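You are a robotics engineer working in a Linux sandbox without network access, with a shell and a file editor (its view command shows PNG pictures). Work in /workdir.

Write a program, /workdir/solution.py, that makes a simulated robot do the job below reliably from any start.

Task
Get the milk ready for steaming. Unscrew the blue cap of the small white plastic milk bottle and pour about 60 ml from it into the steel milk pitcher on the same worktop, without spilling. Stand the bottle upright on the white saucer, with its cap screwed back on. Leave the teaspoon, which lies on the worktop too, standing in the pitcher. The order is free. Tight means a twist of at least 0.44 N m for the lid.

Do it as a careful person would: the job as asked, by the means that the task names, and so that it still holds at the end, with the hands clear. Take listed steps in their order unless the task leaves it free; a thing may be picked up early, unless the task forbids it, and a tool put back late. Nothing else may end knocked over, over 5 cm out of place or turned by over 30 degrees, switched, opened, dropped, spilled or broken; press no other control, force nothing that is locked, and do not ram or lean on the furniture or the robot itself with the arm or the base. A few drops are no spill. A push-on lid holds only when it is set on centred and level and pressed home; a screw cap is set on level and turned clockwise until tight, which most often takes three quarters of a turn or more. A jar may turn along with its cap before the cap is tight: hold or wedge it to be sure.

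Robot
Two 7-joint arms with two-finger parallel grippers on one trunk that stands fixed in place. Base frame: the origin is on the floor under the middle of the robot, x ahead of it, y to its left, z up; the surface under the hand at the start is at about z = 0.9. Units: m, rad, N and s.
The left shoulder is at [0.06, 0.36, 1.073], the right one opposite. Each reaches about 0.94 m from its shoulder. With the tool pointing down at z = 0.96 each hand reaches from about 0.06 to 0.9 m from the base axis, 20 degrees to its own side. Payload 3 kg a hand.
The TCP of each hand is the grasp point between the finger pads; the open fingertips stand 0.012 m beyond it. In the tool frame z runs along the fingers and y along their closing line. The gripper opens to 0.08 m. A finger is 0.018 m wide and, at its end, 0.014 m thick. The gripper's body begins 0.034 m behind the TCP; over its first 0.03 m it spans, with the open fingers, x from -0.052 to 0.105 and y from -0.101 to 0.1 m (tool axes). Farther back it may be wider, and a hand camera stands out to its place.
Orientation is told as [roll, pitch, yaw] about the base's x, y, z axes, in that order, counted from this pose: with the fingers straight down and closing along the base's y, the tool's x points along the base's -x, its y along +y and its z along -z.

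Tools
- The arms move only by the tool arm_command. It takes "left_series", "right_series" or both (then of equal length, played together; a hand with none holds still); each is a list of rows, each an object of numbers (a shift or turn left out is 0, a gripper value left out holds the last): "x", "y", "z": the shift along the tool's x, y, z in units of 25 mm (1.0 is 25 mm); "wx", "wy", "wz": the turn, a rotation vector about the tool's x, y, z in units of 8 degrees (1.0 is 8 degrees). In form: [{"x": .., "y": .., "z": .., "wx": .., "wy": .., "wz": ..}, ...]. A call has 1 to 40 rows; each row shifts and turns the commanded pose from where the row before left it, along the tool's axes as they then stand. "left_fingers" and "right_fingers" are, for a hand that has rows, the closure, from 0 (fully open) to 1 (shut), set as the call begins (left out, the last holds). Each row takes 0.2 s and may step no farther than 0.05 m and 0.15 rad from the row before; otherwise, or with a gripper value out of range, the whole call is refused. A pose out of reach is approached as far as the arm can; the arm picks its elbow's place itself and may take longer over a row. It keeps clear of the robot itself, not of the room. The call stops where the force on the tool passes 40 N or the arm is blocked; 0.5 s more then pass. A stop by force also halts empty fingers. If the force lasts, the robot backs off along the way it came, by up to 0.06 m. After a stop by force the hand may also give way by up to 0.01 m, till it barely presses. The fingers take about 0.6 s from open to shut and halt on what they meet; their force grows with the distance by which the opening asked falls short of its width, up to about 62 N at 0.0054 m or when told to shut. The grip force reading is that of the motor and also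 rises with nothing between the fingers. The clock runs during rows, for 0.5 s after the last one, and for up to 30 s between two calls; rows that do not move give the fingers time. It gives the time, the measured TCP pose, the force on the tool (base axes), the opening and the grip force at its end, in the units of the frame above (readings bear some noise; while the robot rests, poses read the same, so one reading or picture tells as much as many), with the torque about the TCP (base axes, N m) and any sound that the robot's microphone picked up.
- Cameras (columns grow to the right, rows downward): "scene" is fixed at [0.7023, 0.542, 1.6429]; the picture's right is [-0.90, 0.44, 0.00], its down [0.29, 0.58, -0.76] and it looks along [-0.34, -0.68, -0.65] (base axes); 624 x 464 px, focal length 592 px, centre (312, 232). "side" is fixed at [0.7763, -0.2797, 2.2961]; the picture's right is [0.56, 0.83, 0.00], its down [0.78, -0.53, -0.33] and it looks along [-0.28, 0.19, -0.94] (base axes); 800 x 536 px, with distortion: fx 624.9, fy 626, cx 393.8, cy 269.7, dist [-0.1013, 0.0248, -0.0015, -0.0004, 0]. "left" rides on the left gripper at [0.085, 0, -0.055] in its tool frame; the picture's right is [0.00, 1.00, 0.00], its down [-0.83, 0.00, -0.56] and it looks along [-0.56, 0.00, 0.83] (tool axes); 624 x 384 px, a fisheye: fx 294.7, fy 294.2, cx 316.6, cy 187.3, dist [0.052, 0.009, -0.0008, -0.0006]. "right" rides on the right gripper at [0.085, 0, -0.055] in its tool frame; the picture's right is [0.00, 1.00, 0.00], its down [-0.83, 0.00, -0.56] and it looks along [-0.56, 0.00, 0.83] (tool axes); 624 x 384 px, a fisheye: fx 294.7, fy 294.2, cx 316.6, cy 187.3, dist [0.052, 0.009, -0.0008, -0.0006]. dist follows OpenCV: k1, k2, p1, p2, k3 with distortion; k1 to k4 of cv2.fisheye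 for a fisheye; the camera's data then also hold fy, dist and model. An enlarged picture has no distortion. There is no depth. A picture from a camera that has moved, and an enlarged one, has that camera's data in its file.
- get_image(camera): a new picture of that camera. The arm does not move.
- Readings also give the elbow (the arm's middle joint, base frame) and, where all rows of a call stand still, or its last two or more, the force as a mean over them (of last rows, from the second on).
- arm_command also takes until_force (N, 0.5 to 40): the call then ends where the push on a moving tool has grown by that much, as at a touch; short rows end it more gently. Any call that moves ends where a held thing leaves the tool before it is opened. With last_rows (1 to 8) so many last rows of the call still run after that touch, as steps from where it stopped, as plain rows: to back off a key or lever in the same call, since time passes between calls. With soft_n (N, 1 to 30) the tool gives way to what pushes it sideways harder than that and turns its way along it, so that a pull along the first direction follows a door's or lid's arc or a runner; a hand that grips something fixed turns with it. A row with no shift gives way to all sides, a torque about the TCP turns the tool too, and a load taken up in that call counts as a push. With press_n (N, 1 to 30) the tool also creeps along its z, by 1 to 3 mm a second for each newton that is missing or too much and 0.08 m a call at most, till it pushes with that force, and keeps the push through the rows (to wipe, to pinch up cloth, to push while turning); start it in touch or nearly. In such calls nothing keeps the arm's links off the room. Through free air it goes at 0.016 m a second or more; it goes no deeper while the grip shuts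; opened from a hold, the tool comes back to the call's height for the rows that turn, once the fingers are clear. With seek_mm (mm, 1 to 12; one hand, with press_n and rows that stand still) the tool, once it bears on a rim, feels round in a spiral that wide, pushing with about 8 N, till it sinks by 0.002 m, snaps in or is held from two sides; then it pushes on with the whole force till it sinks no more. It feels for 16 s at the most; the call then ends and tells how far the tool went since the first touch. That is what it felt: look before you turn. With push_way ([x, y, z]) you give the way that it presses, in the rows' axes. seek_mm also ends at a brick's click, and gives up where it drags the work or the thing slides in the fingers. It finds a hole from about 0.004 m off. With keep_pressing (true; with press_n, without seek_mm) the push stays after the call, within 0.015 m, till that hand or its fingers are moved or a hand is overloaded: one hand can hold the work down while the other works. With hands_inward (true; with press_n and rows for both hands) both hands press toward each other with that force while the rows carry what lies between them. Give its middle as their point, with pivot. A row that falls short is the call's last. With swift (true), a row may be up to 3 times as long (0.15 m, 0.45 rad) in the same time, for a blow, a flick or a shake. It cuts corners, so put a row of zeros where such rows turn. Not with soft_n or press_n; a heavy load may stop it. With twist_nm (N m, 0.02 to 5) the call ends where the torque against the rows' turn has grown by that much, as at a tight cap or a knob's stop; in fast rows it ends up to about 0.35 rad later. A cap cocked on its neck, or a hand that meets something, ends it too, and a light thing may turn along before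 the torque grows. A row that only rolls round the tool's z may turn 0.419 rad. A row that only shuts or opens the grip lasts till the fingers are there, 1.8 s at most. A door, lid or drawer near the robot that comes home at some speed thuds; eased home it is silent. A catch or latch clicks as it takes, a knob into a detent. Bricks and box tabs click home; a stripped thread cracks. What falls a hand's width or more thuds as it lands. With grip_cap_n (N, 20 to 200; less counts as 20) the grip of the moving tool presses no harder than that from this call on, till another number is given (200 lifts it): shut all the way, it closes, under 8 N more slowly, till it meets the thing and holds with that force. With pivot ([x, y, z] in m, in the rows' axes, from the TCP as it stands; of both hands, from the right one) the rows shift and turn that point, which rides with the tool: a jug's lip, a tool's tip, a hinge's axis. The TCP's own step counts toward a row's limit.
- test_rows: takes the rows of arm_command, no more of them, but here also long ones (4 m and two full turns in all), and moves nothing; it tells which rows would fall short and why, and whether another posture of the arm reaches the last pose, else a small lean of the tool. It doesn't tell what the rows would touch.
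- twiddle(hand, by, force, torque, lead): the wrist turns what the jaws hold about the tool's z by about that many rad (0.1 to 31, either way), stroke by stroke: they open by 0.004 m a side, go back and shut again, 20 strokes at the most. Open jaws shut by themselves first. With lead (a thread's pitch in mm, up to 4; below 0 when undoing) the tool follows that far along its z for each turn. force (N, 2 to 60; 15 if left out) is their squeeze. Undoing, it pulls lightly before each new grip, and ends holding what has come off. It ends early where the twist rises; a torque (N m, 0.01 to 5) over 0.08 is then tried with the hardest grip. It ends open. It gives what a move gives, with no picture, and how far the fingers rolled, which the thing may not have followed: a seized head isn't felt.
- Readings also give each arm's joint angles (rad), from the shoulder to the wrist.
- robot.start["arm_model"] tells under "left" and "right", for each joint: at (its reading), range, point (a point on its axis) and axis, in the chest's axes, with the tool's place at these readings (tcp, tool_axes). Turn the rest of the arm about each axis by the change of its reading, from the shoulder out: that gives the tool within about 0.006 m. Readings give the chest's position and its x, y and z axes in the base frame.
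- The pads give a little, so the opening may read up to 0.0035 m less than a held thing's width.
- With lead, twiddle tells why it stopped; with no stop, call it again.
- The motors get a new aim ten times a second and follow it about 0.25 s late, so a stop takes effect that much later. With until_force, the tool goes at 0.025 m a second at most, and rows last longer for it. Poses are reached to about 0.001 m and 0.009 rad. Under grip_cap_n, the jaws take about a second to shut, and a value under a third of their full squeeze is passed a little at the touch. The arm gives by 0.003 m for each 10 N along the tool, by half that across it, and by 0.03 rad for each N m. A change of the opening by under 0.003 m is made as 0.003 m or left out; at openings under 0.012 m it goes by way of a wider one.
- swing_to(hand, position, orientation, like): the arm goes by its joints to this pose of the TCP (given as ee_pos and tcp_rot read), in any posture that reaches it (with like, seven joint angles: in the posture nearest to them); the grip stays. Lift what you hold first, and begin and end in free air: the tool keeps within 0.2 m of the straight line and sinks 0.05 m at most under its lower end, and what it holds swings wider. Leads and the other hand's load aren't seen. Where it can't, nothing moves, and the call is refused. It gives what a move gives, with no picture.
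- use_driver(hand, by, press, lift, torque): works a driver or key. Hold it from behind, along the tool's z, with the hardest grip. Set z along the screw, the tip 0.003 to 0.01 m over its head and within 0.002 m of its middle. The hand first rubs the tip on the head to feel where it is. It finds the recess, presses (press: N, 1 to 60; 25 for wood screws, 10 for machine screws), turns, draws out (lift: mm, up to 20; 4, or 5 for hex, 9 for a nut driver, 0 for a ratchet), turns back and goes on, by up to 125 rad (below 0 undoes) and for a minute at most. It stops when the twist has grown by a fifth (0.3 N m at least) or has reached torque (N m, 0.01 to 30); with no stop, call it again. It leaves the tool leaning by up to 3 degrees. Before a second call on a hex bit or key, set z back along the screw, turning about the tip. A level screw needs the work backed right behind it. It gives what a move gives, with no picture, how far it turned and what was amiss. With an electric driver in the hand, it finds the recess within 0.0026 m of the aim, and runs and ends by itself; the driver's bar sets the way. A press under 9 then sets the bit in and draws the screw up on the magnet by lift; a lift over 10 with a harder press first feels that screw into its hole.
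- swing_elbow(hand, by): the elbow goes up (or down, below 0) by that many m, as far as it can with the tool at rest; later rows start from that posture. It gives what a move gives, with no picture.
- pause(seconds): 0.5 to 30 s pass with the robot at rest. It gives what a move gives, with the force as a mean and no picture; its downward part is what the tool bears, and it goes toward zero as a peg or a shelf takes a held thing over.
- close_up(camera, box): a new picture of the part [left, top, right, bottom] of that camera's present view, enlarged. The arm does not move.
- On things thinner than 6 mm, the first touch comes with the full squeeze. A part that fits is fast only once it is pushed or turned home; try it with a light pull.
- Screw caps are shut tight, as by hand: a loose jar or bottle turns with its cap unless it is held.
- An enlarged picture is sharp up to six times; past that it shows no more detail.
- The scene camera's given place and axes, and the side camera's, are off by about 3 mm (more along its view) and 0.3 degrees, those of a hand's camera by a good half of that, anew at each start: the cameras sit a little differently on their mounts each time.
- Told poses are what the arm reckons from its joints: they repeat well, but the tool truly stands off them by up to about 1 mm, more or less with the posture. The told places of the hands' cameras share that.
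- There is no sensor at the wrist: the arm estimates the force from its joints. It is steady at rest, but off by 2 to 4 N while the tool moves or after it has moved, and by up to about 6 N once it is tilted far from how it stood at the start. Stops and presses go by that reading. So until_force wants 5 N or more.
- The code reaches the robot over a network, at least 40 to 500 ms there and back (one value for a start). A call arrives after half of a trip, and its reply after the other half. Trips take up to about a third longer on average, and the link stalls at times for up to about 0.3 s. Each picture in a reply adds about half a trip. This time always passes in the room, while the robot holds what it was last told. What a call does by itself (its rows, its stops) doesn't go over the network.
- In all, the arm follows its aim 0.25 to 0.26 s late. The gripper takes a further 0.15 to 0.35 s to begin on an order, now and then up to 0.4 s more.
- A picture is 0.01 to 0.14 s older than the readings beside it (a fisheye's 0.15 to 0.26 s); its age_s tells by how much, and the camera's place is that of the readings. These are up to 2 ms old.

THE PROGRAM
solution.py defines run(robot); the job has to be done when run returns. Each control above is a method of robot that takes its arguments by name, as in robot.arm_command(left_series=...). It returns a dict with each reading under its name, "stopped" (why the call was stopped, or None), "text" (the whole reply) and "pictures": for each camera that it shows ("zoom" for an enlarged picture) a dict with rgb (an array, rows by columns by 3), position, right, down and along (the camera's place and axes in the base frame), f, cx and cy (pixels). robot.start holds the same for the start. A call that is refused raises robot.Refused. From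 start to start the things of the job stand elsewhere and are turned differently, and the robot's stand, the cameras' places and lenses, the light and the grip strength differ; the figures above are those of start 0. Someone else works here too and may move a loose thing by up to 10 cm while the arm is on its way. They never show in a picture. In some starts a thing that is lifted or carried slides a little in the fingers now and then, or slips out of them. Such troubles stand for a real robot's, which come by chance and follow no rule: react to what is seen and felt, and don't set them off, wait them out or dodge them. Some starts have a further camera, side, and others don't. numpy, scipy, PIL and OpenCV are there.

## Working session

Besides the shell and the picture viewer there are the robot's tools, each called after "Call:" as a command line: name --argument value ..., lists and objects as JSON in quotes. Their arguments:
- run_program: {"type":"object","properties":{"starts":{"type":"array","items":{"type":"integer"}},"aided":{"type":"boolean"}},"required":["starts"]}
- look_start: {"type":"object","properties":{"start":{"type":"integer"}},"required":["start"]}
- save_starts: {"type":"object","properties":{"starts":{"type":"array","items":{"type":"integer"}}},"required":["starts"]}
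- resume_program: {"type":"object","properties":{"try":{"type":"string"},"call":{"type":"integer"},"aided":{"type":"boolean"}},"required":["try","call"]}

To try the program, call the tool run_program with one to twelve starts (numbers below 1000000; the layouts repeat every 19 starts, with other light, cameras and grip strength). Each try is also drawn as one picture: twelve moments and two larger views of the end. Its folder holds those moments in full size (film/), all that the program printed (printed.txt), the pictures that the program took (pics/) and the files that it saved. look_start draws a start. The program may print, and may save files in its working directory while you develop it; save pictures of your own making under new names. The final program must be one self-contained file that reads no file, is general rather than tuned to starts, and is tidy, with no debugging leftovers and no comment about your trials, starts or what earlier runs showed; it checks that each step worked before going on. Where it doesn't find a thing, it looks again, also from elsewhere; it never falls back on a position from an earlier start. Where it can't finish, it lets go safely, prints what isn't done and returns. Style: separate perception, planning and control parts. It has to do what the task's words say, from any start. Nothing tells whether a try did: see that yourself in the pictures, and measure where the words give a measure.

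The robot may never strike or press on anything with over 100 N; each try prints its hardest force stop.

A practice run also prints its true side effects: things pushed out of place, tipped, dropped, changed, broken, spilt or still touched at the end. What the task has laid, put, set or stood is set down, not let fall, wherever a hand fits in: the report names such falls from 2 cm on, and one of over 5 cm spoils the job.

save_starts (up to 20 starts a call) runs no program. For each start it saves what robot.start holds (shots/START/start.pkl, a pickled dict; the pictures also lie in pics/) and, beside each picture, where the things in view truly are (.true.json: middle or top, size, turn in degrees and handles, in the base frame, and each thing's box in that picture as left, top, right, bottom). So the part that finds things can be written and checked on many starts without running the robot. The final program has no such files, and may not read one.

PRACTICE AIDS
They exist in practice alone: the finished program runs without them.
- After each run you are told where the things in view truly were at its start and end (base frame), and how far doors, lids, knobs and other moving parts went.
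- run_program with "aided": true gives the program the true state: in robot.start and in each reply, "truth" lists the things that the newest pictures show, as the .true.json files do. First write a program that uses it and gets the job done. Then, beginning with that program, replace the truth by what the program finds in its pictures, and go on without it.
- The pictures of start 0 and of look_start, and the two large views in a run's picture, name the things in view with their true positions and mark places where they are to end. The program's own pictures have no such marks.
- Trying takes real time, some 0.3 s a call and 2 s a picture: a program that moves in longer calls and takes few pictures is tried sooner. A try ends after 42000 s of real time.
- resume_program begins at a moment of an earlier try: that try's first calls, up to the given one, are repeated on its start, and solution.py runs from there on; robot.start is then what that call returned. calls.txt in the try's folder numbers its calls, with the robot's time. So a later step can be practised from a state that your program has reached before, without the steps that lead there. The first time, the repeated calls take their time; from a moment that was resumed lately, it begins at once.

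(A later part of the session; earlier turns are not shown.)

```bash
cd /workdir/dev && cat s_c.py
```

```text
CAP_RADIUS, CAP_HEIGHT, CAP_TOP = 0.021, 0.016, 0.156
BOTTLE_RADIUS, BOTTLE_HEIGHT, LIP_RADIUS = 0.036, 0.153, 0.018
BOTTLE_PROFILE = ([0, 0.1, 0.112, 0.123, 0.133, 0.139, 0.14, BOTTLE_HEIGHT],
                  [BOTTLE_RADIUS, BOTTLE_RADIUS, 0.033, 0.027, CAP_RADIUS, CAP_RADIUS, LIP_RADIUS, LIP_RADIUS])
SPOON_TIP = np.array([0.07, 0, 0.0105])
RIM_RADIUS, RIM_HEIGHT = 0.031, 0.097
SAUCER_RADIUS, SAUCER_HEIGHT = 0.06, 0.017
ROUND_TOPS = {'bottle': (CAP_RADIUS, CAP_TOP), 'pitcher': (RIM_RADIUS, RIM_HEIGHT),
              'saucer': (SAUCER_RADIUS, SAUCER_HEIGHT), 'cap': (CAP_RADIUS, CAP_HEIGHT)}


def ring(radius, z, angles=np.linspace(-np.pi, np.pi, 90, endpoint=False)):
    return level(angles) * np.reshape(radius, (-1, 1)) + z * Z


def rim(start, end, count):
    """A stretch of the pitcher's rim; the spout is at angle 0."""
    angles = np.linspace(start, end, count)
    return ring(np.interp(np.degrees(np.abs(wrap(angles))), [0, 5, 10, 15, 20, 25, 32],
                          [0.0388, 0.0382, 0.0366, 0.0346, 0.033, 0.032, 0.0309]), RIM_HEIGHT, angles)


def spoon_height(along):
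    """How high a lying spoon is, so far from its middle toward the bowl."""
    return np.interp(along, [-0.07, -0.055, -0.04, 0.018, 0.07], [0.002, 0.002, 0.0035, 0.013, 0.0105])


def spoon_half_width(along):
    return np.maximum(np.interp(along, [-0.06, -0.03, 0.018], [0.0042, 0.0037, 0.0018]),
                      0.0141 * np.sqrt(np.clip(1 - ((along - 0.0487) / 0.0217) ** 2, 0, 1)))


def bottle_half_width(along):
    """The radius of the closed bottle, so far from its middle toward the cap."""
    return np.maximum(np.interp(along + CAP_TOP / 2, *BOTTLE_PROFILE), CAP_RADIUS)


def flanks(half_width, height, *stretches):
    """Both sides of each stretch of a long thing that lies along x."""
    return [[np.stack([along, side * half_width(along), height(along)], -1) for side in (1, -1)]
            for along in (np.linspace(*stretch, 22) for stretch in stretches)]


# The edges that each thing shows, in its own frame, grouped in parts that must all be seen.
OUTLINES = {
    'bottle': [[ring(CAP_RADIUS - 0.0003, CAP_TOP - 0.0003)]],
    'saucer': [[ring(SAUCER_RADIUS, SAUCER_HEIGHT)]],
    'pitcher': [[rim(start, start + 2 * np.pi / 3, 40)] for start in (np.pi / 3, np.pi, -np.pi / 3)],
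    'spoon': flanks(spoon_half_width, spoon_height, (-0.066, -0.026), (-0.024, 0.018), (0.029, 0.069)),
    'lying bottle': flanks(bottle_half_width, lambda along: np.full_like(along, BOTTLE_RADIUS),
                           (-0.07, 0.02), (0.026, 0.052), (0.058, 0.076)),
    'cap': [[ring(CAP_RADIUS - 0.0003, CAP_HEIGHT - 0.0003)]],
}


def edge_field(image, sigma):
    """Edge directions as doubled angles, of length near 1 where an edge outdoes the usual texture."""
    down, across = np.gradient(blur(image, sigma))
    power = down ** 2 + across ** 2
    usual = np.median(np.r_[power[power > 1e-9], 1e-9])
    field = np.dstack([across ** 2 - down ** 2, 2 * across * down]) / (power + 4 * usual)[..., None]
    return field.astype(np.float32)


def fine_detail(view):
    """Contrast finer than the worktop's speckle, as polished steel shows it."""
    power = blur((blur(view.grey, 0.7) - blur(view.grey, 1.6)) ** 2, 1.5)
    return np.log1p(power / (np.median(power) + 1e-9))


def colour_fit(name, view):
    """From 0 to 1 for each pixel: how well its colour suits the thing's top."""
    if name in ('bottle', 'cap'):
        return np.clip(view.blue / 0.2, 0, 1)
    if name == 'saucer':
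        return np.clip((view.grey - np.float32(np.percentile(view.grey, 20))) / 0.6, 0, 1)
    return np.ones_like(view.grey)


def mosaic(views, plane, feature, sharpness):
    """The mean of a feature over the views that see each point, the closest views counting most."""
    total, weights = 0, 1e-3
    for view in views:
        reach = np.linalg.norm(plane - view.position, axis=-1)
        seen = view.sample(view.grey, plane)[1]
        weight = (seen * (0.001 * view.picture['f'] / reach) ** sharpness)[..., None]
        total, weights = total + np.atleast_3d(feature(view)) * weight, weights + weight
    return (total / weights).astype(np.float32)


def round_top_score(name, views, grid):
    radius, height = ROUND_TOPS[name]
    plane = grid.points(TABLE + height)
    field = mosaic(views, plane, lambda view: edge_field(view.sample(view.grey, plane)[0], 0.7), 2)
    colour = mosaic(views, plane, lambda view: view.sample(colour_fit(name, view), plane)[0], 2)
    cells = np.arange(-int(radius / grid.step) - 4, int(radius / grid.step) + 5)
    offset = cells[None] + 1j * cells[:, None]
    band = np.exp(-0.5 * (np.abs(offset) - radius / grid.step) ** 2)
    kernel = band / band.sum() * np.exp(2j * np.angle(offset))
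    edges = cv2.filter2D(field[..., 0], -1, kernel.real) + cv2.filter2D(field[..., 1], -1, kernel.imag)
    return edges * blur(colour, 0.4 * radius / grid.step) ** 2, np.zeros(grid.shape)


def mean_over(mask, image):
    return cv2.filter2D(image, -1, mask / mask.sum())


def spoon_fit(detail, along, across):
    """A spoon is a shiny bowl and a shiny handle with plain worktop around them."""
    outside = np.maximum(np.abs(across) - spoon_half_width(along), np.abs(along) - 0.07)
    bowl, handle, around = [mean_over(mask, detail[..., 0]) for mask in (
        (outside < 0) & (along > 0.028), (outside < 0.001) & (along < 0.028), (outside > 0.008) & (outside < 0.018))]
    return np.minimum(bowl - around, 2 * (handle - around))


def lying_bottle_fit(colours, along, across):
    """A lying bottle is a blue cap on a white body with darker worktop around them."""
    outside = np.maximum(np.abs(across) - bottle_half_width(along), np.abs(along) - CAP_TOP / 2)
    cap, around = (outside < 0) & (along > 0.056), (outside > 0.002) & (outside < 0.01) & (along > 0)
    blue, white = colours[..., 0], colours[..., 1]
    return (mean_over(cap, blue) * (1 - mean_over((outside > 0.002) & (outside < 0.008) & (along > 0.056), blue))
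            * (mean_over((outside < 0) & (along < 0.055), white) - 0.5 * mean_over(around, white)))


def long_thing_score(name, views, grid):
    """For each cell, how well a long thing fits there when turned best, and that turn."""
    height, feature, fit = {
        'spoon': (0.008, fine_detail, spoon_fit),
        'lying bottle': (BOTTLE_RADIUS, lambda view: np.dstack([colour_fit('cap', view), colour_fit('saucer', view)]),
                         lying_bottle_fit)}[name]
    plane = grid.points(TABLE + height)
    image = mosaic(views, plane, lambda view: view.sample(feature(view), plane)[0], 4)
    y, x = np.meshgrid(*[np.arange(-0.09, 0.0901, grid.step)] * 2)
    yaws = np.arange(-np.pi, np.pi, np.pi / 36)
    scores = [fit(image, x * np.cos(yaw) + y * np.sin(yaw), y * np.cos(yaw) - x * np.sin(yaw)) for yaw in yaws]
    return np.max(scores, 0), yaws[np.argmax(scores, 0)]


def search(name, views, low, high, count=4):
    """The likeliest places (x, y, z, yaw) of a thing on the worktop between two corners."""
    grid = Grid(np.subtract(low[:2], 0.09), np.add(high[:2], 0.09), 0.00125 if name in ROUND_TOPS else 0.002)
    score, yaws = (round_top_score if name in ROUND_TOPS else long_thing_score)(name, views, grid)
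    score[((grid.xy < low[:2]) | (grid.xy > high[:2])).any(-1)] = -1
    places = []
    for _ in range(count):
        cell = np.unravel_index(score.argmax(), score.shape)
        places.append(np.r_[grid.xy[cell], TABLE, yaws[cell]])
        score[np.linalg.norm(grid.xy - grid.xy[cell], axis=-1) < 0.04] = -1
    return places


def outline_score(view, parts):
    """A function that tells, for many poses of an outline, how well the picture's edges run along it."""
    field = edge_field(view.grey, 0.8)

    def score(turns, origins, tolerance):
        soft = blur(field, max(tolerance / view.pixel_size(origins[0] + turns[0] @ parts[0][0][0]), 0.8))
        scores = []
        for lines in parts:
            points = np.concatenate(lines) @ turns.transpose(0, 2, 1) + origins[:, None]
            tangents = np.concatenate([np.gradient(line, axis=0) for line in lines]) @ turns.transpose(0, 2, 1)
            way = view.project(points + 0.1 * tangents) - view.project(points)
            doubled = 2 * np.arctan2(way[..., 1], way[..., 0])
            edges, inside = view.sample(soft, points)
            along = -(edges[..., 0] * np.cos(doubled) + edges[..., 1] * np.sin(doubled))
            scores.append((along * inside).sum(1) / np.maximum(inside.sum(1), 0.5 * inside.shape[1]))
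        return 0.5 * (np.mean(scores, 0) + np.min(scores, 0))

    return score


def border_score(view, borders, facing):
    """A function that tells, for many poses of a round thing, how well its borders show in a picture."""

    def score(turns, origins, tolerance):
        pixel = view.pixel_size(origins[0])
        width, total = max(tolerance, 1.2 * pixel), 0
        for image, radius, z, middle, half, (out, up) in borders:
            angles = facing + np.radians(np.linspace(middle - half, middle + half, 40))
            soft = blur(view.blue / 0.15 if image == 'blue' else view.grey / 0.3, 0.7 * width / pixel)
            sides = [ring(radius + step * out, z + step * up, angles) @ turns.transpose(0, 2, 1) + origins[:, None]
                     for step in (-width, width)]
            total += np.tanh(view.sample(soft, sides[0])[0] - view.sample(soft, sides[1])[0]).mean(1)
        return total / len(borders)

    return score


def best_pose(score, axes, origin, moves, reaches, steps=(0.001, 0.0004, 0.00016)):
    """The best pose, and its score, within so many steps along each of the moves (shift and turn)."""
    for step in steps:
        twists = step * np.array(list(itertools.product(*[range(-n, n + 1) for n in reaches]))) @ moves
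        turns = Rotation.from_rotvec(twists[:, 3:]).as_matrix() @ axes
        best = score(turns, origin + twists[:, :3], 0.6 * step).argmax()
        axes, origin, reaches = turns[best], origin + twists[best, :3], np.minimum(reaches, 3)
    return axes, origin, score(axes[None], origin[None], 0)[0]


def refine(name, view, place):
    """The place near this one at which a thing's outline fits a close view, and how well (0 to 1)."""
    parts, long, moves = OUTLINES[name], name not in ROUND_TOPS, np.diag([1, 1, 0, 0, 0, 20])[[0, 1, 5]]
    score = outline_score(view, parts)
    axes, origin, fit = max((best_pose(score, turn(Z, place[3] + flip), place[:3], moves, [7, 7, 5 * long])
                             for flip in (0, np.pi)[:1 + long]), key=lambda found: found[2])
    if name == 'pitcher':
        turned = best_pose(outline_score(view, [sum(parts, [])]), axes, origin, moves[2:], [157], [0.001])[0]
        rival = best_pose(score, turned, origin, moves, [1, 1, 0])
        axes, origin, fit = rival if rival[2] > fit + 0.06 else (axes, origin, fit)
    colour, seen = view.sample(colour_fit(name, view), origin + parts[0][0][None] * [0.8, 0.8, 1])
    return np.r_[origin, bearing(axes[:, 0])], fit * (colour * seen).sum() / max(seen.sum(), 1)


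# Arcs at which a round thing's picture changes: the picture (blue or grey), radius, height over the
# thing's top, middle and half-width in degrees from the camera's side, and the way (out, up) it fades.
CAP_TOP_BORDERS = [('blue', 0.0205, 0, 180, 70, (1, 0)), ('grey', 0.0205, 0, 0, 60, (1, 0))]
BORDERS = {
    'cap': CAP_TOP_BORDERS + [('blue', CAP_RADIUS, -CAP_HEIGHT, 0, 60, (0, -1))],
    'bottle': CAP_TOP_BORDERS + [('blue', CAP_RADIUS, -0.0203, 0, 60, (0, -1))],
    'body': [('grey', 0.0164, 0, 0, 90, (-1, 0)), ('grey', 0.0164, 0, 180, 90, (-1, 0)),
             ('blue', 0.018, -0.014, 0, 65, (-1, 0)), ('blue', 0.0205, -0.0185, 0, 80, (1, 0))],
}


def cap_shows(view, lip):
    """Whether the bottle's mouth is covered by the blue cap."""
    return np.median(view.sample(view.blue, lip + ring(0.008, 0)[None])[0]) > 0.12


def locate_held(name, view, axes, origin, hinge):
    """The pose near this one of a round thing that may have slid and swung about the fingers' closing line."""
    if name == 'body' and cap_shows(view, origin):
        axes, top, fit = locate_held('bottle', view, axes, origin, hinge)
        return axes, top - (CAP_TOP - BOTTLE_HEIGHT) * axes[:, 2], fit
    sight = unit(origin - view.position)
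    across = unit(np.cross(sight, hinge))
    depth = 25 * np.linalg.norm(origin - view.position)
    moves = np.vstack([np.c_[[across, np.cross(sight, across), depth * sight], np.zeros((3, 3))],
                       np.r_[0, 0, 0, 40 * hinge]])
    score = border_score(view, BORDERS[name], bearing(-sight @ axes))
    axes, origin, _ = best_pose(score, axes, origin, moves, [12, 12, 4, 0], [0.001])
    return best_pose(score, axes, origin, moves, [3, 3, 2, 4], [0.001, 0.0004, 0.00016, 0.00006])


def handle_contrast(view, pitcher):
    """How clearly a spoon's handle crosses the plain milk, in a view from over the pitcher."""
    grid = Grid(pitcher[:2] - 0.04, pitcher[:2] + 0.04, 0.0005)
    grey = view.sample(view.grey, grid.points(TABLE + RIM_HEIGHT))[0]
    inner = np.linalg.norm(grid.xy - pitcher[:2], axis=-1) < 0.017
    across, along = np.meshgrid(*[np.arange(-0.012, 0.0121, grid.step)] * 2)
    best = 0
    for yaw in np.arange(0, np.pi, np.pi / 24):
        u, v = along * np.cos(yaw) + across * np.sin(yaw), across * np.cos(yaw) - along * np.sin(yaw)
        bands = [(np.abs(u) < 0.008) & (np.abs(v - offset) < 0.001) for offset in (-0.005, 0, 0.005)]
        left, middle, right = [cv2.filter2D(grey, -1, band / band.sum()) for band in bands]
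        ridge = np.maximum(np.minimum(left, right) - middle, middle - np.maximum(left, right))
        best = max(best, ridge[inner].max())
    return best


def wall_radius(height):
    """The pitcher's inner radius at this height over the worktop."""
    return np.interp(height, [0.02, 0.042, 0.052, 0.062, 0.082, RIM_HEIGHT],
                     [0.041, 0.0384, 0.0368, 0.0349, 0.031, 0.0304])


def milk_below(height):
    """The ml that the pitcher holds up to this height, give or take a constant."""
    heights = np.linspace(0, height, 200)
    return np.mean(np.pi * wall_radius(heights) ** 2) * height * 1e6


def milk_level(view, pitcher, low, high):
    """The height, between two bounds, of the line where the milk meets the pitcher's far wall."""
    heights = np.arange(low - 0.002, high + 0.002, 0.0001)
    angles = bearing(pitcher[:3] - view.position) + np.radians(np.linspace(-60, 60, 120))
    wall = pitcher[:3] + level(angles) * wall_radius(heights)[:, None, None] + heights[:, None, None] * Z
    grey, seen = view.sample(view.grey, wall)
    sight = view.position - wall
    crossing = wall + sight * (pitcher[2] + RIM_HEIGHT - wall[..., 2:]) / sight[..., 2:]
    seen &= np.linalg.norm((crossing - pitcher[:3])[..., :2], axis=-1) < RIM_RADIUS - 0.003
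    slope = np.gradient(cv2.GaussianBlur(grey, (0, 0), sigmaX=3, sigmaY=3), axis=0)
    score = ((np.tanh(np.abs(slope) / 0.015) * seen).sum(1) / np.maximum(seen.sum(1), 30))[20:-20]
    return heights[20 + score.argmax()], score.max()
```

```bash
cd /workdir/dev && cat s_d.py
```

```text
# ======================================================================================= planning

CAP_GRASP, SAUCER_FLOOR, PITCHER_FLOOR = 0.1535, 0.008, 0.005
CRUISE, CARRY = 1.16, 1.19
# The height of a hand while the thing in it rests on the worktop.
RESTING = {'bottle': TABLE + CAP_GRASP, 'spoon': TABLE + 0.016}
TARGET_ML = 60
TILTS = np.radians(np.arange(20, 91, 2.5))
NO_LOAD = np.zeros((0, 4))
PARK = {'left': pose_at([0.38, 0.48, 1.4]), 'right': pose_at([0.42, -0.55, 1.37])}
# Where the bottle's lip is while both hands work on it, and the right hand's pose for that.
MEETING = np.array([0.52, 0.0455, 1.242])
STATION = pose_at(MEETING - [0, 0.0055, 0.092], np.pi / 2, np.pi / 2)
# The right hand comes from afar, so that its elbow stays up and its shoulder keeps clear of its stops.
WAY_IN = [pose_at([0.66, -0.2, 1.26], 0.8), shifted(STATION, -0.09 * Y)]
STAND_BY = pose_at([0.52, 0.14, 1.36])
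ASIDE = pose_at([0.52, -0.48, 1.38], 1.0, np.pi / 2)
SWEEP = [np.array([x, y, TABLE, 0]) for x in (0.4, 0.62, 0.84) for y in (0.17, -0.05, -0.27)]
SURVEY = [{'left': pose_at([x, 0.12, z], heading, pitch), 'right': pose_at([x, -0.22, z], -heading, pitch)}
          for x, z, heading, pitch in ((0.42, 1.27, 0, -0.35), (0.48, 1.28, 1.0, -0.2), (0.56, 1.24, 0, -0.25),
                                       (0.64, 1.25, -1.4, -0.3), (0.72, 1.19, 0, 0))]
# Pinches of the spoon: how far from its middle, then the hand's heading, pitch, roll and skew in degrees.
# To stand the spoon, the hand has to lean well back over its end; to carry it, any pinch will do. A spoon that
# lies almost out of reach is taken by its nearer end.
PINCHES = {'square': ([-0.032], [180], [-35, -42, -28], [0], [0]),
           'stand': ([-0.032], [180], [-35, -42, -28], [0], [0, 12, -12, 24, -24]),
           'carry': ([-0.02, -0.005, 0.01], [0, 180], [0, 15, -15, 30, -30, 42, -42], [0, 10, -10, 20, -20],
                     [0, 20, -20, 40, -40]),
           'reach': ([-0.06, -0.05, -0.035, 0.045, 0.056], [0, 180], [35, 42, 48, -35, -42], [0, 5, -5],
                     [0, 20, -20, 40, -40])}
# For each thing held over the pitcher: the sides (in degrees) and distances from which the other hand may watch.
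LOOKOUTS = {'body': (range(-105, 106, 15), (0.27, 0.32)), 'spoon': (range(-180, 180, 15), (0.3, 0.4, 0.5))}
BOTTLE_BALLS = [(-0.006, 0.025), (-0.022, 0.028), (-0.05, 0.039), (-0.075, 0.039), (-0.1, 0.039), (-0.128, 0.045)]
LOAD_BALLS = {'bottle': BOTTLE_BALLS, 'body': BOTTLE_BALLS, 'cap': [(-0.008, 0.024)],
              'spoon': [(0.013, 0.015), (0.03, 0.015), (0.05, 0.007), (0.065, 0.007), (0.08, 0.007)]}


class Hold:
    """How a hand holds the bottle (by its cap), the bottle's body, the cap or the spoon.

    Each has its z axis up when it is upright, and its origin at the cap's top, the bottle's lip or
    the spoon's tip."""

    def __init__(self, name, pose, axes, origin):
        self.name, self.axes, self.origin = name, axes_of(pose).T @ axes, to_tool(pose, origin)
        self.balls = np.array([np.r_[self.origin + z * self.axes[:, 2], radius] for z, radius in LOAD_BALLS[name]])

    def place(self, pose):
        """The thing's axes and origin with the hand at this pose."""
        return axes_of(pose) @ self.axes, to_base(pose, self.origin)

    def pose_for(self, origin, heading, tilt=0.0, spin=0.0):
        """The hand's pose that puts the thing there, with its top tilted toward the heading."""
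        axes = turn(Z, heading) @ turn(Y, tilt) @ turn(Z, spin) @ self.axes.T
        return pose_of(origin - axes @ self.origin, axes, heading)


BODY_HOLD = Hold('body', STATION, turn(Z, np.pi / 2), MEETING)


def cylinders_of(name, place):
    """Upright cylinders (x, y, radius, top) that cover a thing."""
    parts = {'bottle': [(0, 0.037, 0.125), (0, 0.023, CAP_TOP)],
             'lying bottle': [(along, 0.04, 2 * BOTTLE_RADIUS) for along in (-0.05, -0.005, 0.04)],
             'saucer': [(0, SAUCER_RADIUS, 0.018)],
             'cap': [(0, CAP_RADIUS, CAP_HEIGHT)],
             'pitcher': [(0, 0.042, 0.05), (0, 0.035, RIM_HEIGHT), (0.028, 0.012, RIM_HEIGHT),
                         (-0.046, 0.011, 0.095), (-0.066, 0.011, 0.09)],
             'spoon': [(along, 0.016, 0.014) for along in np.linspace(-0.056, 0.056, 5)]}[name]
    return [np.r_[(place[:3] + along * level(place[3]))[:2], radius, place[2] + top]
            for along, radius, top in parts]


class Room:
    """What is known of the worktop: where the things on it are, and how much room there is."""

    def __init__(self, places, bare, open_space):
        self.places, self.bare, self.open_space = places, bare, open_space

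    def clearance(self, balls, ignore=()):
        """The least distance from the balls to the things."""
        x, y, radius, top = np.array([part for name, place in self.places.items() if name not in ignore
                                      for part in cylinders_of(name, place)] + [(0, 0, 0, 0)]).T
        sideways = np.maximum(np.hypot(balls[:, :1] - x, balls[:, 1:2] - y) - radius, 0)
        return (np.hypot(sideways, np.maximum(balls[:, 2:3] - top, 0)) - balls[:, 3:]).min()

    def crowding(self, balls):
        """A cost for coming near the clutter, whose height isn't known."""
        gap = self.open_space[WORKTOP.cells(balls)] - balls[:, 3]
        low = np.clip((1.26 - (balls[:, 2] - balls[:, 3])) / 0.12, 0, 1)
        return 12 * np.max(low * np.clip(1 - gap / 0.07, 0, None) ** 2)

    def hazard(self, balls):
        """How many times worse a fall of these balls would be than one onto open worktop."""
        return np.interp(self.clearance(balls * [1, 1, 0, 1]), [0.01, 0.08], [4, 1])

    def free_spots(self, radius):
        """Bare spots in front of the robot with this much room around them."""
        spots = np.array(list(itertools.product(np.arange(0.42, 0.71, 0.04), np.arange(-0.24, 0.17, 0.04), [TABLE])))
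        return [spot for spot in spots if self.bare[WORKTOP.cells(spot)] > radius
                and self.clearance(np.r_[spot, radius][None]) > 0]


class Arm:
    """The kinematics of one arm, which follows a path with as little motion of its joints as it can."""

    def __init__(self, start, hand):
        model, chest = start['arm_model'][hand], np.array(start['chest axes']).T
        self.at = np.array(model['at'])
        self.low, self.high = np.array(model['range']).T
        self.points = np.array(model['point']) @ chest.T + start['chest position']
        self.spindles = np.array([unit(chest @ axis) for axis in model['axis']])
        self.tcp = chest @ model['tcp'] + start['chest position']
        self.axes = Rotation.from_matrix(chest @ np.array(model['tool_axes']).T).as_matrix()
        self.shoulder = self.points[0]
        self.side = 1 if hand == 'left' else -1

    def forward(self, joints):
        turns = Rotation.from_rotvec(self.spindles * (joints - self.at)[:, None]).as_matrix()
        rotation, offset, points, spindles = np.eye(3), np.zeros(3), np.empty((7, 3)), np.empty((7, 3))
        for i in range(7):
            points[i], spindles[i] = rotation @ self.points[i] + offset, rotation @ self.spindles[i]
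            rotation = rotation @ turns[i]
            offset = points[i] - rotation @ self.points[i]
        return rotation @ self.tcp + offset, rotation @ self.axes, points, spindles

    def inverse(self, pose, joints):
        """The joints near these that reach the pose; None if there are none."""
        goal = axes_of(pose)
        for _ in range(12):
            tcp, axes, points, spindles = self.forward(joints)
            error = np.r_[pose[:3] - tcp, 0.3 * Rotation.from_matrix(goal @ axes.T).as_rotvec()]
            if np.linalg.norm(error) < 0.001:
                return joints
            jacobian = np.vstack([np.cross(spindles, tcp - points).T, 0.3 * spindles.T])
            step = jacobian.T @ np.linalg.solve(jacobian @ jacobian.T + 2e-4 * np.eye(6), error)
            joints = np.clip(joints + step * min(1, 0.4 / np.abs(step).max()), self.low + 0.05, self.high - 0.05)
        return None

    def forearm(self, joints):
        """Balls that cover the arm from the elbow to the wrist."""
        _, _, points, spindles = self.forward(joints)
        back, out, radius = FOREARM_BALLS.T[..., None]
        return np.hstack([points[5] + self.side * (back * spindles[4] - out * spindles[5]), radius])

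    def elbow_sag(self, joints):
        """How much higher the elbow could be with the hand where it is."""
        elbow, wrist = self.forward(joints)[2][[3, 5]] - self.shoulder
        axis = unit(wrist)
        out = elbow - (elbow @ axis) * axis
        return np.linalg.norm(out) * np.hypot(*axis[:2]) - out[2]

    def trace(self, joints, poses):
        """How strained the arm gets along these poses, and balls that cover its forearm on the way."""
        strain, balls = 0, []
        for pose in poses:
            joints = self.inverse(pose, joints)
            if joints is None:
                return None
            margin = min((joints - self.low).min(), (self.high - joints).min(), joints[3] - 0.4, abs(joints[5]) + 0.2)
            strain = max(strain, 3 * max(0, 1 - margin / 0.4) ** 2)
            balls.append(self.forearm(joints))
        return strain, np.vstack(balls)

    def wound(self, pose):
        """The same pose, with its heading counted so that the wrist can turn to it."""
        middle = bearing(pose[:3] - self.shoulder) - self.side * np.pi / 4
        return np.r_[pose[:3], middle + wrap(pose[3] - middle), pose[4:]]

    def stretch(self, pose):
        along = axes_of(pose)[:, 2]
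        way = pose[:3] - 0.207 * along - self.shoulder
        return np.linalg.norm(way - 0.088 * unit(way - (way @ along) * along))

    def drawn_in(self, pose):
        """The pose, moved toward the shoulder as far as it takes to reach it with ease."""
        while self.stretch(pose) > 0.7 and apart(pose, self.shoulder) > 0.3:
            pose = shifted(pose, 0.005 * level(bearing(self.shoulder - pose[:3])))
        return pose

    def route(self, start, goal, height):
        """Poses that lead from one pose to another: up to this height, across and down."""
        if apart(start, goal) < 0.03 and np.abs(goal - start)[3:].max() < 0.3:
            return [goal]
        ends = [self.drawn_in(np.r_[at_height(pose, max(pose[2], height)), pose[3:]]) for pose in (start, goal)]
        return [ends[0]] * int(start[2] < height - 0.01) + [ends[1]] * int(goal[2] < height - 0.01) + [goal]


def densely(poses, stride=0.04, swing=0.2):
    return [poses[0]] + [pose for first, second in zip(poses, poses[1:])
                         for pose in np.linspace(first, second, steps_between(first, second, stride, swing) + 1)[1:]]


def without_repeats(poses):
    """The poses, less those that hardly differ from the next."""
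    return [first for first, second in zip(poses, poses[1:])
            if np.abs((second - first) * [1, 1, 1, 0.1, 0.1, 0.1]).max() > 0.006] + poses[-1:]


class Option:
    """One way to do a step: the poses that a hand goes through, and what speaks against it."""

    def __init__(self, hand, poses, cost, load=NO_LOAD, gap=0.08, ignore=(), height=CRUISE, **details):
        self.hand, self.poses, self.cost = hand, poses, cost
        self.load, self.gap, self.ignore, self.height = load, gap, ignore, height
        self.route = None
        self.__dict__.update(details)

    def balls(self, poses):
        own = np.vstack([HAND_BALLS, NO_LOAD if self.gap is None else finger_balls(self.gap), self.load])
        return np.vstack([balls_at(pose, own) for pose in poses])

    def follow(self, before, after):
        """Carries the poses along with a thing that has moved from one place to another."""
        swing = wrap(after[3] - before[3])
        self.poses = [np.r_[after[:3] + turn(Z, swing) @ (pose[:3] - before[:3]), pose[3] + swing, pose[4:]]
                      for pose in self.poses]

    def adapt(self, before, after):
        """Changes the poses so that a thing that has slid from one hold to another still gets there."""
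        for i, pose in enumerate(self.poses):
            axes, origin = before.place(pose)
            self.poses[i] = pose_of(origin - axes @ after.axes.T @ after.origin, axes @ after.axes.T, pose[3])


def least_gap(first, second):
    return (cdist(first[:, :3], second[:, :3]) - first[:, 3:] - second[:, 3]).min(initial=np.inf)


class Planner:
    """Lists the ways to do each step, and ranks them."""

    def __init__(self, start):
        self.arms = {hand: Arm(start, hand) for hand in HANDS}
        self.room, self.used_lookouts = None, []

    def rough_cost(self, option, avoid):
        """The cost of an option as far as the hand's own poses tell it; infinite if it can't be done."""
        arm = self.arms[option.hand]
        if max(arm.stretch(pose) for pose in option.poses) > 0.716:
            return np.inf
        balls = option.balls(densely(option.poses, 0.025))
        gap = min(self.room.clearance(balls, option.ignore), least_gap(balls, avoid) - 0.025)
        return option.cost + 6 * max(0, 1 - gap / 0.025) ** 2 + self.room.crowding(balls) if gap > 0.002 else np.inf

    def rank(self, options, state, avoid, enough=12):
        """The options that the arms can carry out from their present (pose, joints), best first.

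        `avoid` holds, for each hand, the balls that it has to keep clear of."""
        rough = [(self.rough_cost(option, avoid[option.hand]), option) for option in options]
        ranked = []
        for least, option in sorted(rough, key=lambda entry: entry[0]):
            if least == np.inf or len(ranked) >= enough and least > min(each.cost for each in ranked):
                break
            arm, (pose, joints) = self.arms[option.hand], state[option.hand]
            if np.abs(option.poses[0] - pose)[3] > 0.01:
                unwind = arm.wound(option.poses[0]) - option.poses[0]
                option.poses = [each + unwind for each in option.poses]
            option.route = arm.route(pose, option.poses[0], option.height)
            path = densely([pose] + option.route + option.poses[1:])[1:]
            traced = arm.trace(joints, path)
            if traced is not None:
                strain, forearm = traced
                balls, others = np.vstack([option.balls(path), forearm]), avoid[option.hand]
                gap = min(self.room.clearance(forearm), headroom(forearm))
                if least_gap(balls, others) > 0.01 and least_gap(forearm, others) > 0.03 and gap > 0.01:
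                    option.cost = least + 0.5 * self.room.crowding(balls) + strain + 8 * max(0, 1 - gap / 0.05) ** 2
                    ranked.append(option)
        return sorted(ranked, key=lambda option: option.cost)

    def facing(self, hand, point):
        return bearing(point[:3] - self.arms[hand].shoulder)

    def swept(self, option, joints, hold):
        """Balls that cover an arm and what it holds during an option."""
        traced = self.arms[option.hand].trace(joints, densely(option.poses))
        return np.vstack([option.balls(option.poses), *(balls_at(pose, hold.balls) for pose in option.poses),
                          traced[1] + [0, 0, 0, 0.012] if traced else NO_LOAD])

    def carries(self, option, start, hold):
        """Routes to an option's first pose, the better the less harm a fall of the held thing could do.

        They lead across to a turning point, up or down there, and on."""
        goal, floor, routes = option.poses[0], RESTING[hold.name], [option.route]
        side = level(bearing(goal - start) + np.pi / 2)
        for lift, share, bow in itertools.product((0.028, 0.045, 0.13), (0, 0.25, 0.5, 0.75, 1), (0, 0.12, -0.12)):
            first, last = [np.r_[at_height(pose, max(pose[2], floor + lift)), pose[3:]] for pose in (start, goal)]
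            via = shifted(start + share * (goal - start), bow * side)
            turning = [np.r_[at_height(via, end[2]), via[3], end[4:]] for end in (first, last)]
            routes.append([first, *turning, last, goal])
        for poses in map(without_repeats, routes):
            path = densely([start] + poses)
            risk = sum(np.linalg.norm((two - one)[:3]) * (one[2] + two[2] - 2 * floor)
                       * self.room.hazard(balls_at((one + two) / 2, hold.balls)) for one, two in zip(path, path[1:]))
            yield Option(option.hand, poses, 40 * risk + 0.1 * len(poses), hold.balls, 2 * CAP_RADIUS, ['saucer'])

    def viewpoints(self, hand, place, load, attempt):
        """Poses from which a hand looks down at a place, from elsewhere at each attempt."""
        height = 1.2 + 0.07 * (attempt // 3)
        back, aside = ((0, 0), (0.03, 0.1), (0.03, -0.1), (0.12, 0), (-0.06, -0.1), (-0.06, 0.1))[attempt]
        for swing in np.radians([0, 30, -30, 60, -60]):
            heading = self.facing(hand, place) + swing
            position = at_height(place, height) + aside * level(heading + np.pi / 2) - back * level(heading)
            yield Option(hand, [self.arms[hand].drawn_in(pose_at(position, heading))], abs(swing), load,
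                         ignore=list(self.room.places), height=height)

    def lookouts(self, option, hold):
        """Poses, not used before, from which the other hand sees into the pitcher during an option."""
        pitcher, (sides, reaches) = self.room.places['pitcher'], LOOKOUTS[hold.name]
        blockers = np.vstack([balls_at(pose, HAND_BALLS) for pose in option.poses[:2]] + self.used_lookouts)
        for side, slope, reach in itertools.product(np.radians(sides), np.radians([52, 60]), reaches):
            way = level(option.heading + side)
            eye = pitcher[:3] + 0.07 * Z + reach * (np.cos(slope) * way + np.sin(slope) * Z)
            if least_gap(np.linspace(np.r_[eye, 0], np.r_[pitcher[:3] + RIM_HEIGHT * Z, 0.02], 12), blockers) > 0:
                pose = pose_at(np.zeros(3), bearing(-way), np.radians(68) - slope)
                spout = max(0, 1 - abs(wrap(bearing(-way) - pitcher[3])) / 1.0)
                cost = abs(abs(side) - 1.1) + spout + 4 * slope + 5 * reach
                yield Option(other(option.hand), [shifted(pose, eye - to_base(pose, CAMERA))], cost,
                             gap=2 * CAP_RADIUS, height=1.28, eye=np.r_[eye, 0.03])

    # ---- the bottle, by its cap

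    def cap_pitch(self, hand, *places):
        """The least pitch of the hand with which it reaches the cap at all these places, or None."""
        for pitch in 0, 0.25, 0.5:
            poses = [pose_at(at_height(place, place[2] + CAP_GRASP + 0.03), self.facing(hand, place), pitch)
                     for place in places]
            if max(self.arms[hand].stretch(pose) for pose in poses) < 0.707:
                return pitch
        return None

    def cap_grasps(self, hand, name, onward):
        """Grasps from above of the cap, which lies loose or sits on the bottle."""
        place = self.room.places[name]
        height, pitch = {'bottle': (CAP_GRASP, self.cap_pitch(hand, place, *onward) or 0), 'cap': (0.0135, 0)}[name]
        for swing in np.radians([0, 25, -25, 50, -50, 80, -80, 110, -110]):
            grasp = pose_at(place[:3] + height * Z, self.facing(hand, place) + swing, pitch)
            hover = self.arms[hand].drawn_in(shifted(grasp, 0.09 * Z))
            yield Option(hand, [hover, shifted(grasp, 0.03 * Z), grasp], abs(swing), gap=0.07, ignore=[name])

    def offering(self, hold):
        """The way for the left hand to hold the bottle out to the right one."""
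        pose = hold.pose_for(MEETING + (CAP_TOP - BOTTLE_HEIGHT) * Z, -np.pi / 2)
        return Option('left', [pose], 0, hold.balls, 2 * CAP_RADIUS, height=pose[2])

    def body_grasps(self):
        """Grasps from above, with the right hand, of the bottle that has fallen over."""
        place = self.room.places['lying bottle']
        lip = place[:3] + (BOTTLE_HEIGHT - CAP_TOP / 2) * level(place[3]) + BOTTLE_RADIUS * Z
        for spin in np.radians([0, 15, -15, 30, -30]):
            grasp = BODY_HOLD.pose_for(lip, place[3], np.pi / 2, spin)
            back = -axes_of(grasp)[:, 2]
            hover = self.arms['right'].drawn_in(shifted(grasp, 0.07 * back + 0.12 * Z))
            yield Option('right', [hover, shifted(grasp, 0.07 * back), grasp], 3 * abs(spin), ignore=['lying bottle'])

    def settings(self, hand, hold, spots):
        """Ways to put what a hand holds down on one of the (spot, cost)."""
        height, tilt, swings = {'bottle': (CAP_TOP, 0, 60), 'cap': (CAP_HEIGHT, 0, 60),
                                'spoon': (SPOON_TIP[2], np.pi / 2, 180)}[hold.name]
        for (spot, cost), swing in itertools.product(spots, np.radians(np.arange(-swings, swings + 1, 30))):
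            heading = self.facing(hand, spot) + swing
            place = np.r_[spot, heading + np.pi]
            end = hold.pose_for(spot + height * Z - SPOON_TIP[0] * np.sin(tilt) * level(heading), heading, tilt)
            hover = self.arms[hand].drawn_in(shifted(end, 0.035 * Z))
            total = cost + 0.5 * abs(wrap(end[3] - self.facing(hand, spot)))
            if hold.name == 'spoon':
                total += min(self.rough_cost(grasp, NO_LOAD) for grasp in self.spoon_grasps(place, 'square'))
            yield Option(hand, [hover, shifted(end, 0.018 * Z), end], total, hold.balls, 2 * CAP_RADIUS,
                         ['saucer'] * bool(spot[2] > TABLE), CARRY, place=place)

    def relay_spots(self, radius, goal):
        """Roomy spots that both hands reach, the nearer to a goal the better."""
        spots = [(spot, 8 * apart(spot, goal) + 20 * max(0, 0.14 - self.room.clearance(np.r_[spot, 0][None])))
                 for spot in self.room.free_spots(radius)
                 if all(self.cap_pitch(hand, spot) == 0 for hand in HANDS)]
        return sorted(spots, key=lambda entry: entry[1])[:12]

    # ---- pouring

    def pour_pose(self, hold, heading, tilt):
        """The pose that tilts the bottle so far, with its lip as low over the pitcher as is safe."""
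        pitcher = self.room.places['pitcher']
        ahead, _, up = (turn(Z, heading) @ turn(Y, tilt)).T
        mouth = pitcher[:3] + RIM_HEIGHT * Z - 0.013 * level(heading) - LIP_RADIUS * ahead
        walls = [ring(wall_radius(z) + 0.001, z) for z in np.arange(0.03, RIM_HEIGHT, 0.005)]
        handle = [(-x, y, 0.094) for x in np.arange(0.03, 0.078, 0.004) for y in (-0.008, 0, 0.008)]
        surface = pitcher[:3] + np.vstack(walls + [rim(-np.pi, np.pi, 120), handle]) @ turn(Z, pitcher[3]).T
        for rise in np.arange(0.016, 0.2, 0.001):
            way = surface - mouth - rise * Z
            height = way @ up + BOTTLE_HEIGHT
            radial = np.linalg.norm(np.cross(way, up), axis=1) - np.interp(height, *BOTTLE_PROFILE)
            beyond = np.maximum(-height, height - BOTTLE_HEIGHT)
            if np.hypot(np.maximum(radial, 0), np.maximum(beyond, 0)).min() > 0.006:
                break
        return hold.pose_for(mouth + rise * Z, heading, tilt), rise

    def pours(self, hold, joints):
        """Ways to pour, from one side of the pitcher after another, that leave room for the left hand to watch."""
        pitcher = self.room.places['pitcher']
        for swing in np.radians(np.arange(10, 121, 10)):
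            heading = self.facing('right', pitcher) + swing
            poses, rises = zip(*[self.pour_pose(hold, heading, tilt) for tilt in np.radians([20, 40, 60, 85])])
            entry = hold.pose_for(at_height(hold.place(poses[0])[1], MEETING[2] - 0.02), heading, 0.15)
            stretch = max(self.arms['right'].stretch(pose) for pose in poses)
            cost = abs(swing - 1.0) + 200 * rises[2] + 20 * max(0, stretch - 0.55)
            pour = Option('right', [entry, *poses], cost, gap=0.072, ignore=['spoon'], height=entry[2], heading=heading)
            swept = self.swept(pour, joints, hold)
            pour.cost += max(7, min([np.inf] + [self.rough_cost(each, swept) for each in self.lookouts(pour, hold)]))
            yield pour

    # ---- the spoon

    def spoon_grasps(self, spoon, kind):
        """Pinches of a spoon that lies at this place."""
        for hand, along, *angles in itertools.product(HANDS, *PINCHES[kind]):
            flip, pitch, roll, skew = np.radians(angles)
            gap = (0.046 if along > 0.03 else 0.022) + 0.03 * abs(np.tan(skew))
            grasp = pose_at(np.zeros(3), spoon[3] + flip + skew, pitch, roll)
            corners = itertools.product((-0.009, 0.009), (-gap / 2 - 0.014, gap / 2 + 0.014), [0.012])
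            lift = 0.001 - to_base(grasp, np.array(list(corners)))[:, 2].min()
            pinch = to_base(grasp, np.array([0.009 * np.sign(pitch), 0, 0.012]))
            if pinch[2] + lift > max(spoon_height(along) - 0.002, 0.0011):
                continue
            middle = spoon[:3] + along * level(spoon[3])
            grasp = shifted(grasp, middle - at_height(pinch, -lift))
            if headroom(balls_at(grasp, HAND_BALLS)) < 0.002:
                continue
            tip = middle + (SPOON_TIP[0] - along) * level(spoon[3] + skew) + SPOON_TIP[2] * Z
            hold = Hold('spoon', grasp, turn(Z, spoon[3] + skew + np.pi) @ turn(Y, np.pi / 2), tip)
            hover = self.arms[hand].drawn_in(shifted(grasp, 0.14 * Z))
            cost = 8 * abs(skew) + 6 * abs(roll) + 2 * abs(angles[1] - PINCHES[kind][2][0]) / 57 + 10 * abs(along)
            swept = hold.balls[:2] * [1, 1, 1, 0.6] if skew else NO_LOAD
            yield Option(hand, [hover, shifted(grasp, 0.025 * Z), grasp], cost, swept, gap, ['spoon'], hold=hold)

    def spoon_standings(self, hand, hold):
        """Ways to stand the held spoon on the pitcher's floor, leaning a little."""
        pitcher = self.room.places['pitcher']
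        for swing in np.radians(np.arange(-180, 180, 20)):
            heading = self.facing(hand, pitcher) + swing
            end = hold.pose_for(pitcher[:3] + PITCHER_FLOOR * Z - 0.02 * level(heading), heading, np.radians(9))
            up = hold.place(end)[0][:, 2]
            yield Option(hand, [shifted(end, 0.125 * up), shifted(end, 0.015 * up), end], 0.3 * abs(swing),
                         gap=None, height=1.21, heading=heading)


def bottle_capacity(tilt):
    """The ml that stay in the bottle at this tilt."""
    heights = np.linspace(0, BOTTLE_HEIGHT, 200)
    radius = np.interp(heights, *BOTTLE_PROFILE) - 0.001
    cut = np.clip(((heights - BOTTLE_HEIGHT) / np.tan(tilt) + radius[-1]) / radius, -1, 1)
    return np.mean(radius ** 2 * (np.arccos(cut) - cut * np.sqrt(1 - cut ** 2))) * BOTTLE_HEIGHT * 1e6


class Dosing:
    """Steers the bottle's tilt so that the flow eases off as the pitcher fills."""

    def __init__(self, tilt, clock, poured):
        self.capacities = np.array([bottle_capacity(each) for each in TILTS])
        self.tilt, self.clock, self.poured = tilt, clock, poured

    def update(self, clock, poured):
        """Takes a new reading and sets the next tilt. If the target will be met before the next
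        reading, tells in how many seconds the bottle has to start tilting back."""
        cycle, gain = clock - self.clock, max(poured - self.poured, 0)
        self.clock, self.poured = clock, poured
        flow, missing = gain / cycle, TARGET_ML - poured
        wait = missing / max(flow, 0.1) - 0.3 * cycle
        if wait < cycle:
            return max(wait, 0)
        wanted = np.clip(missing / (2.5 * cycle), 2, 8)
        capacity = np.interp(self.tilt, TILTS, self.capacities) - np.clip(gain + 2.5 * (wanted - flow), -5, 20)
        self.tilt = min(np.interp(-capacity, -self.capacities, TILTS), self.tilt + np.radians(8))
        return None
```

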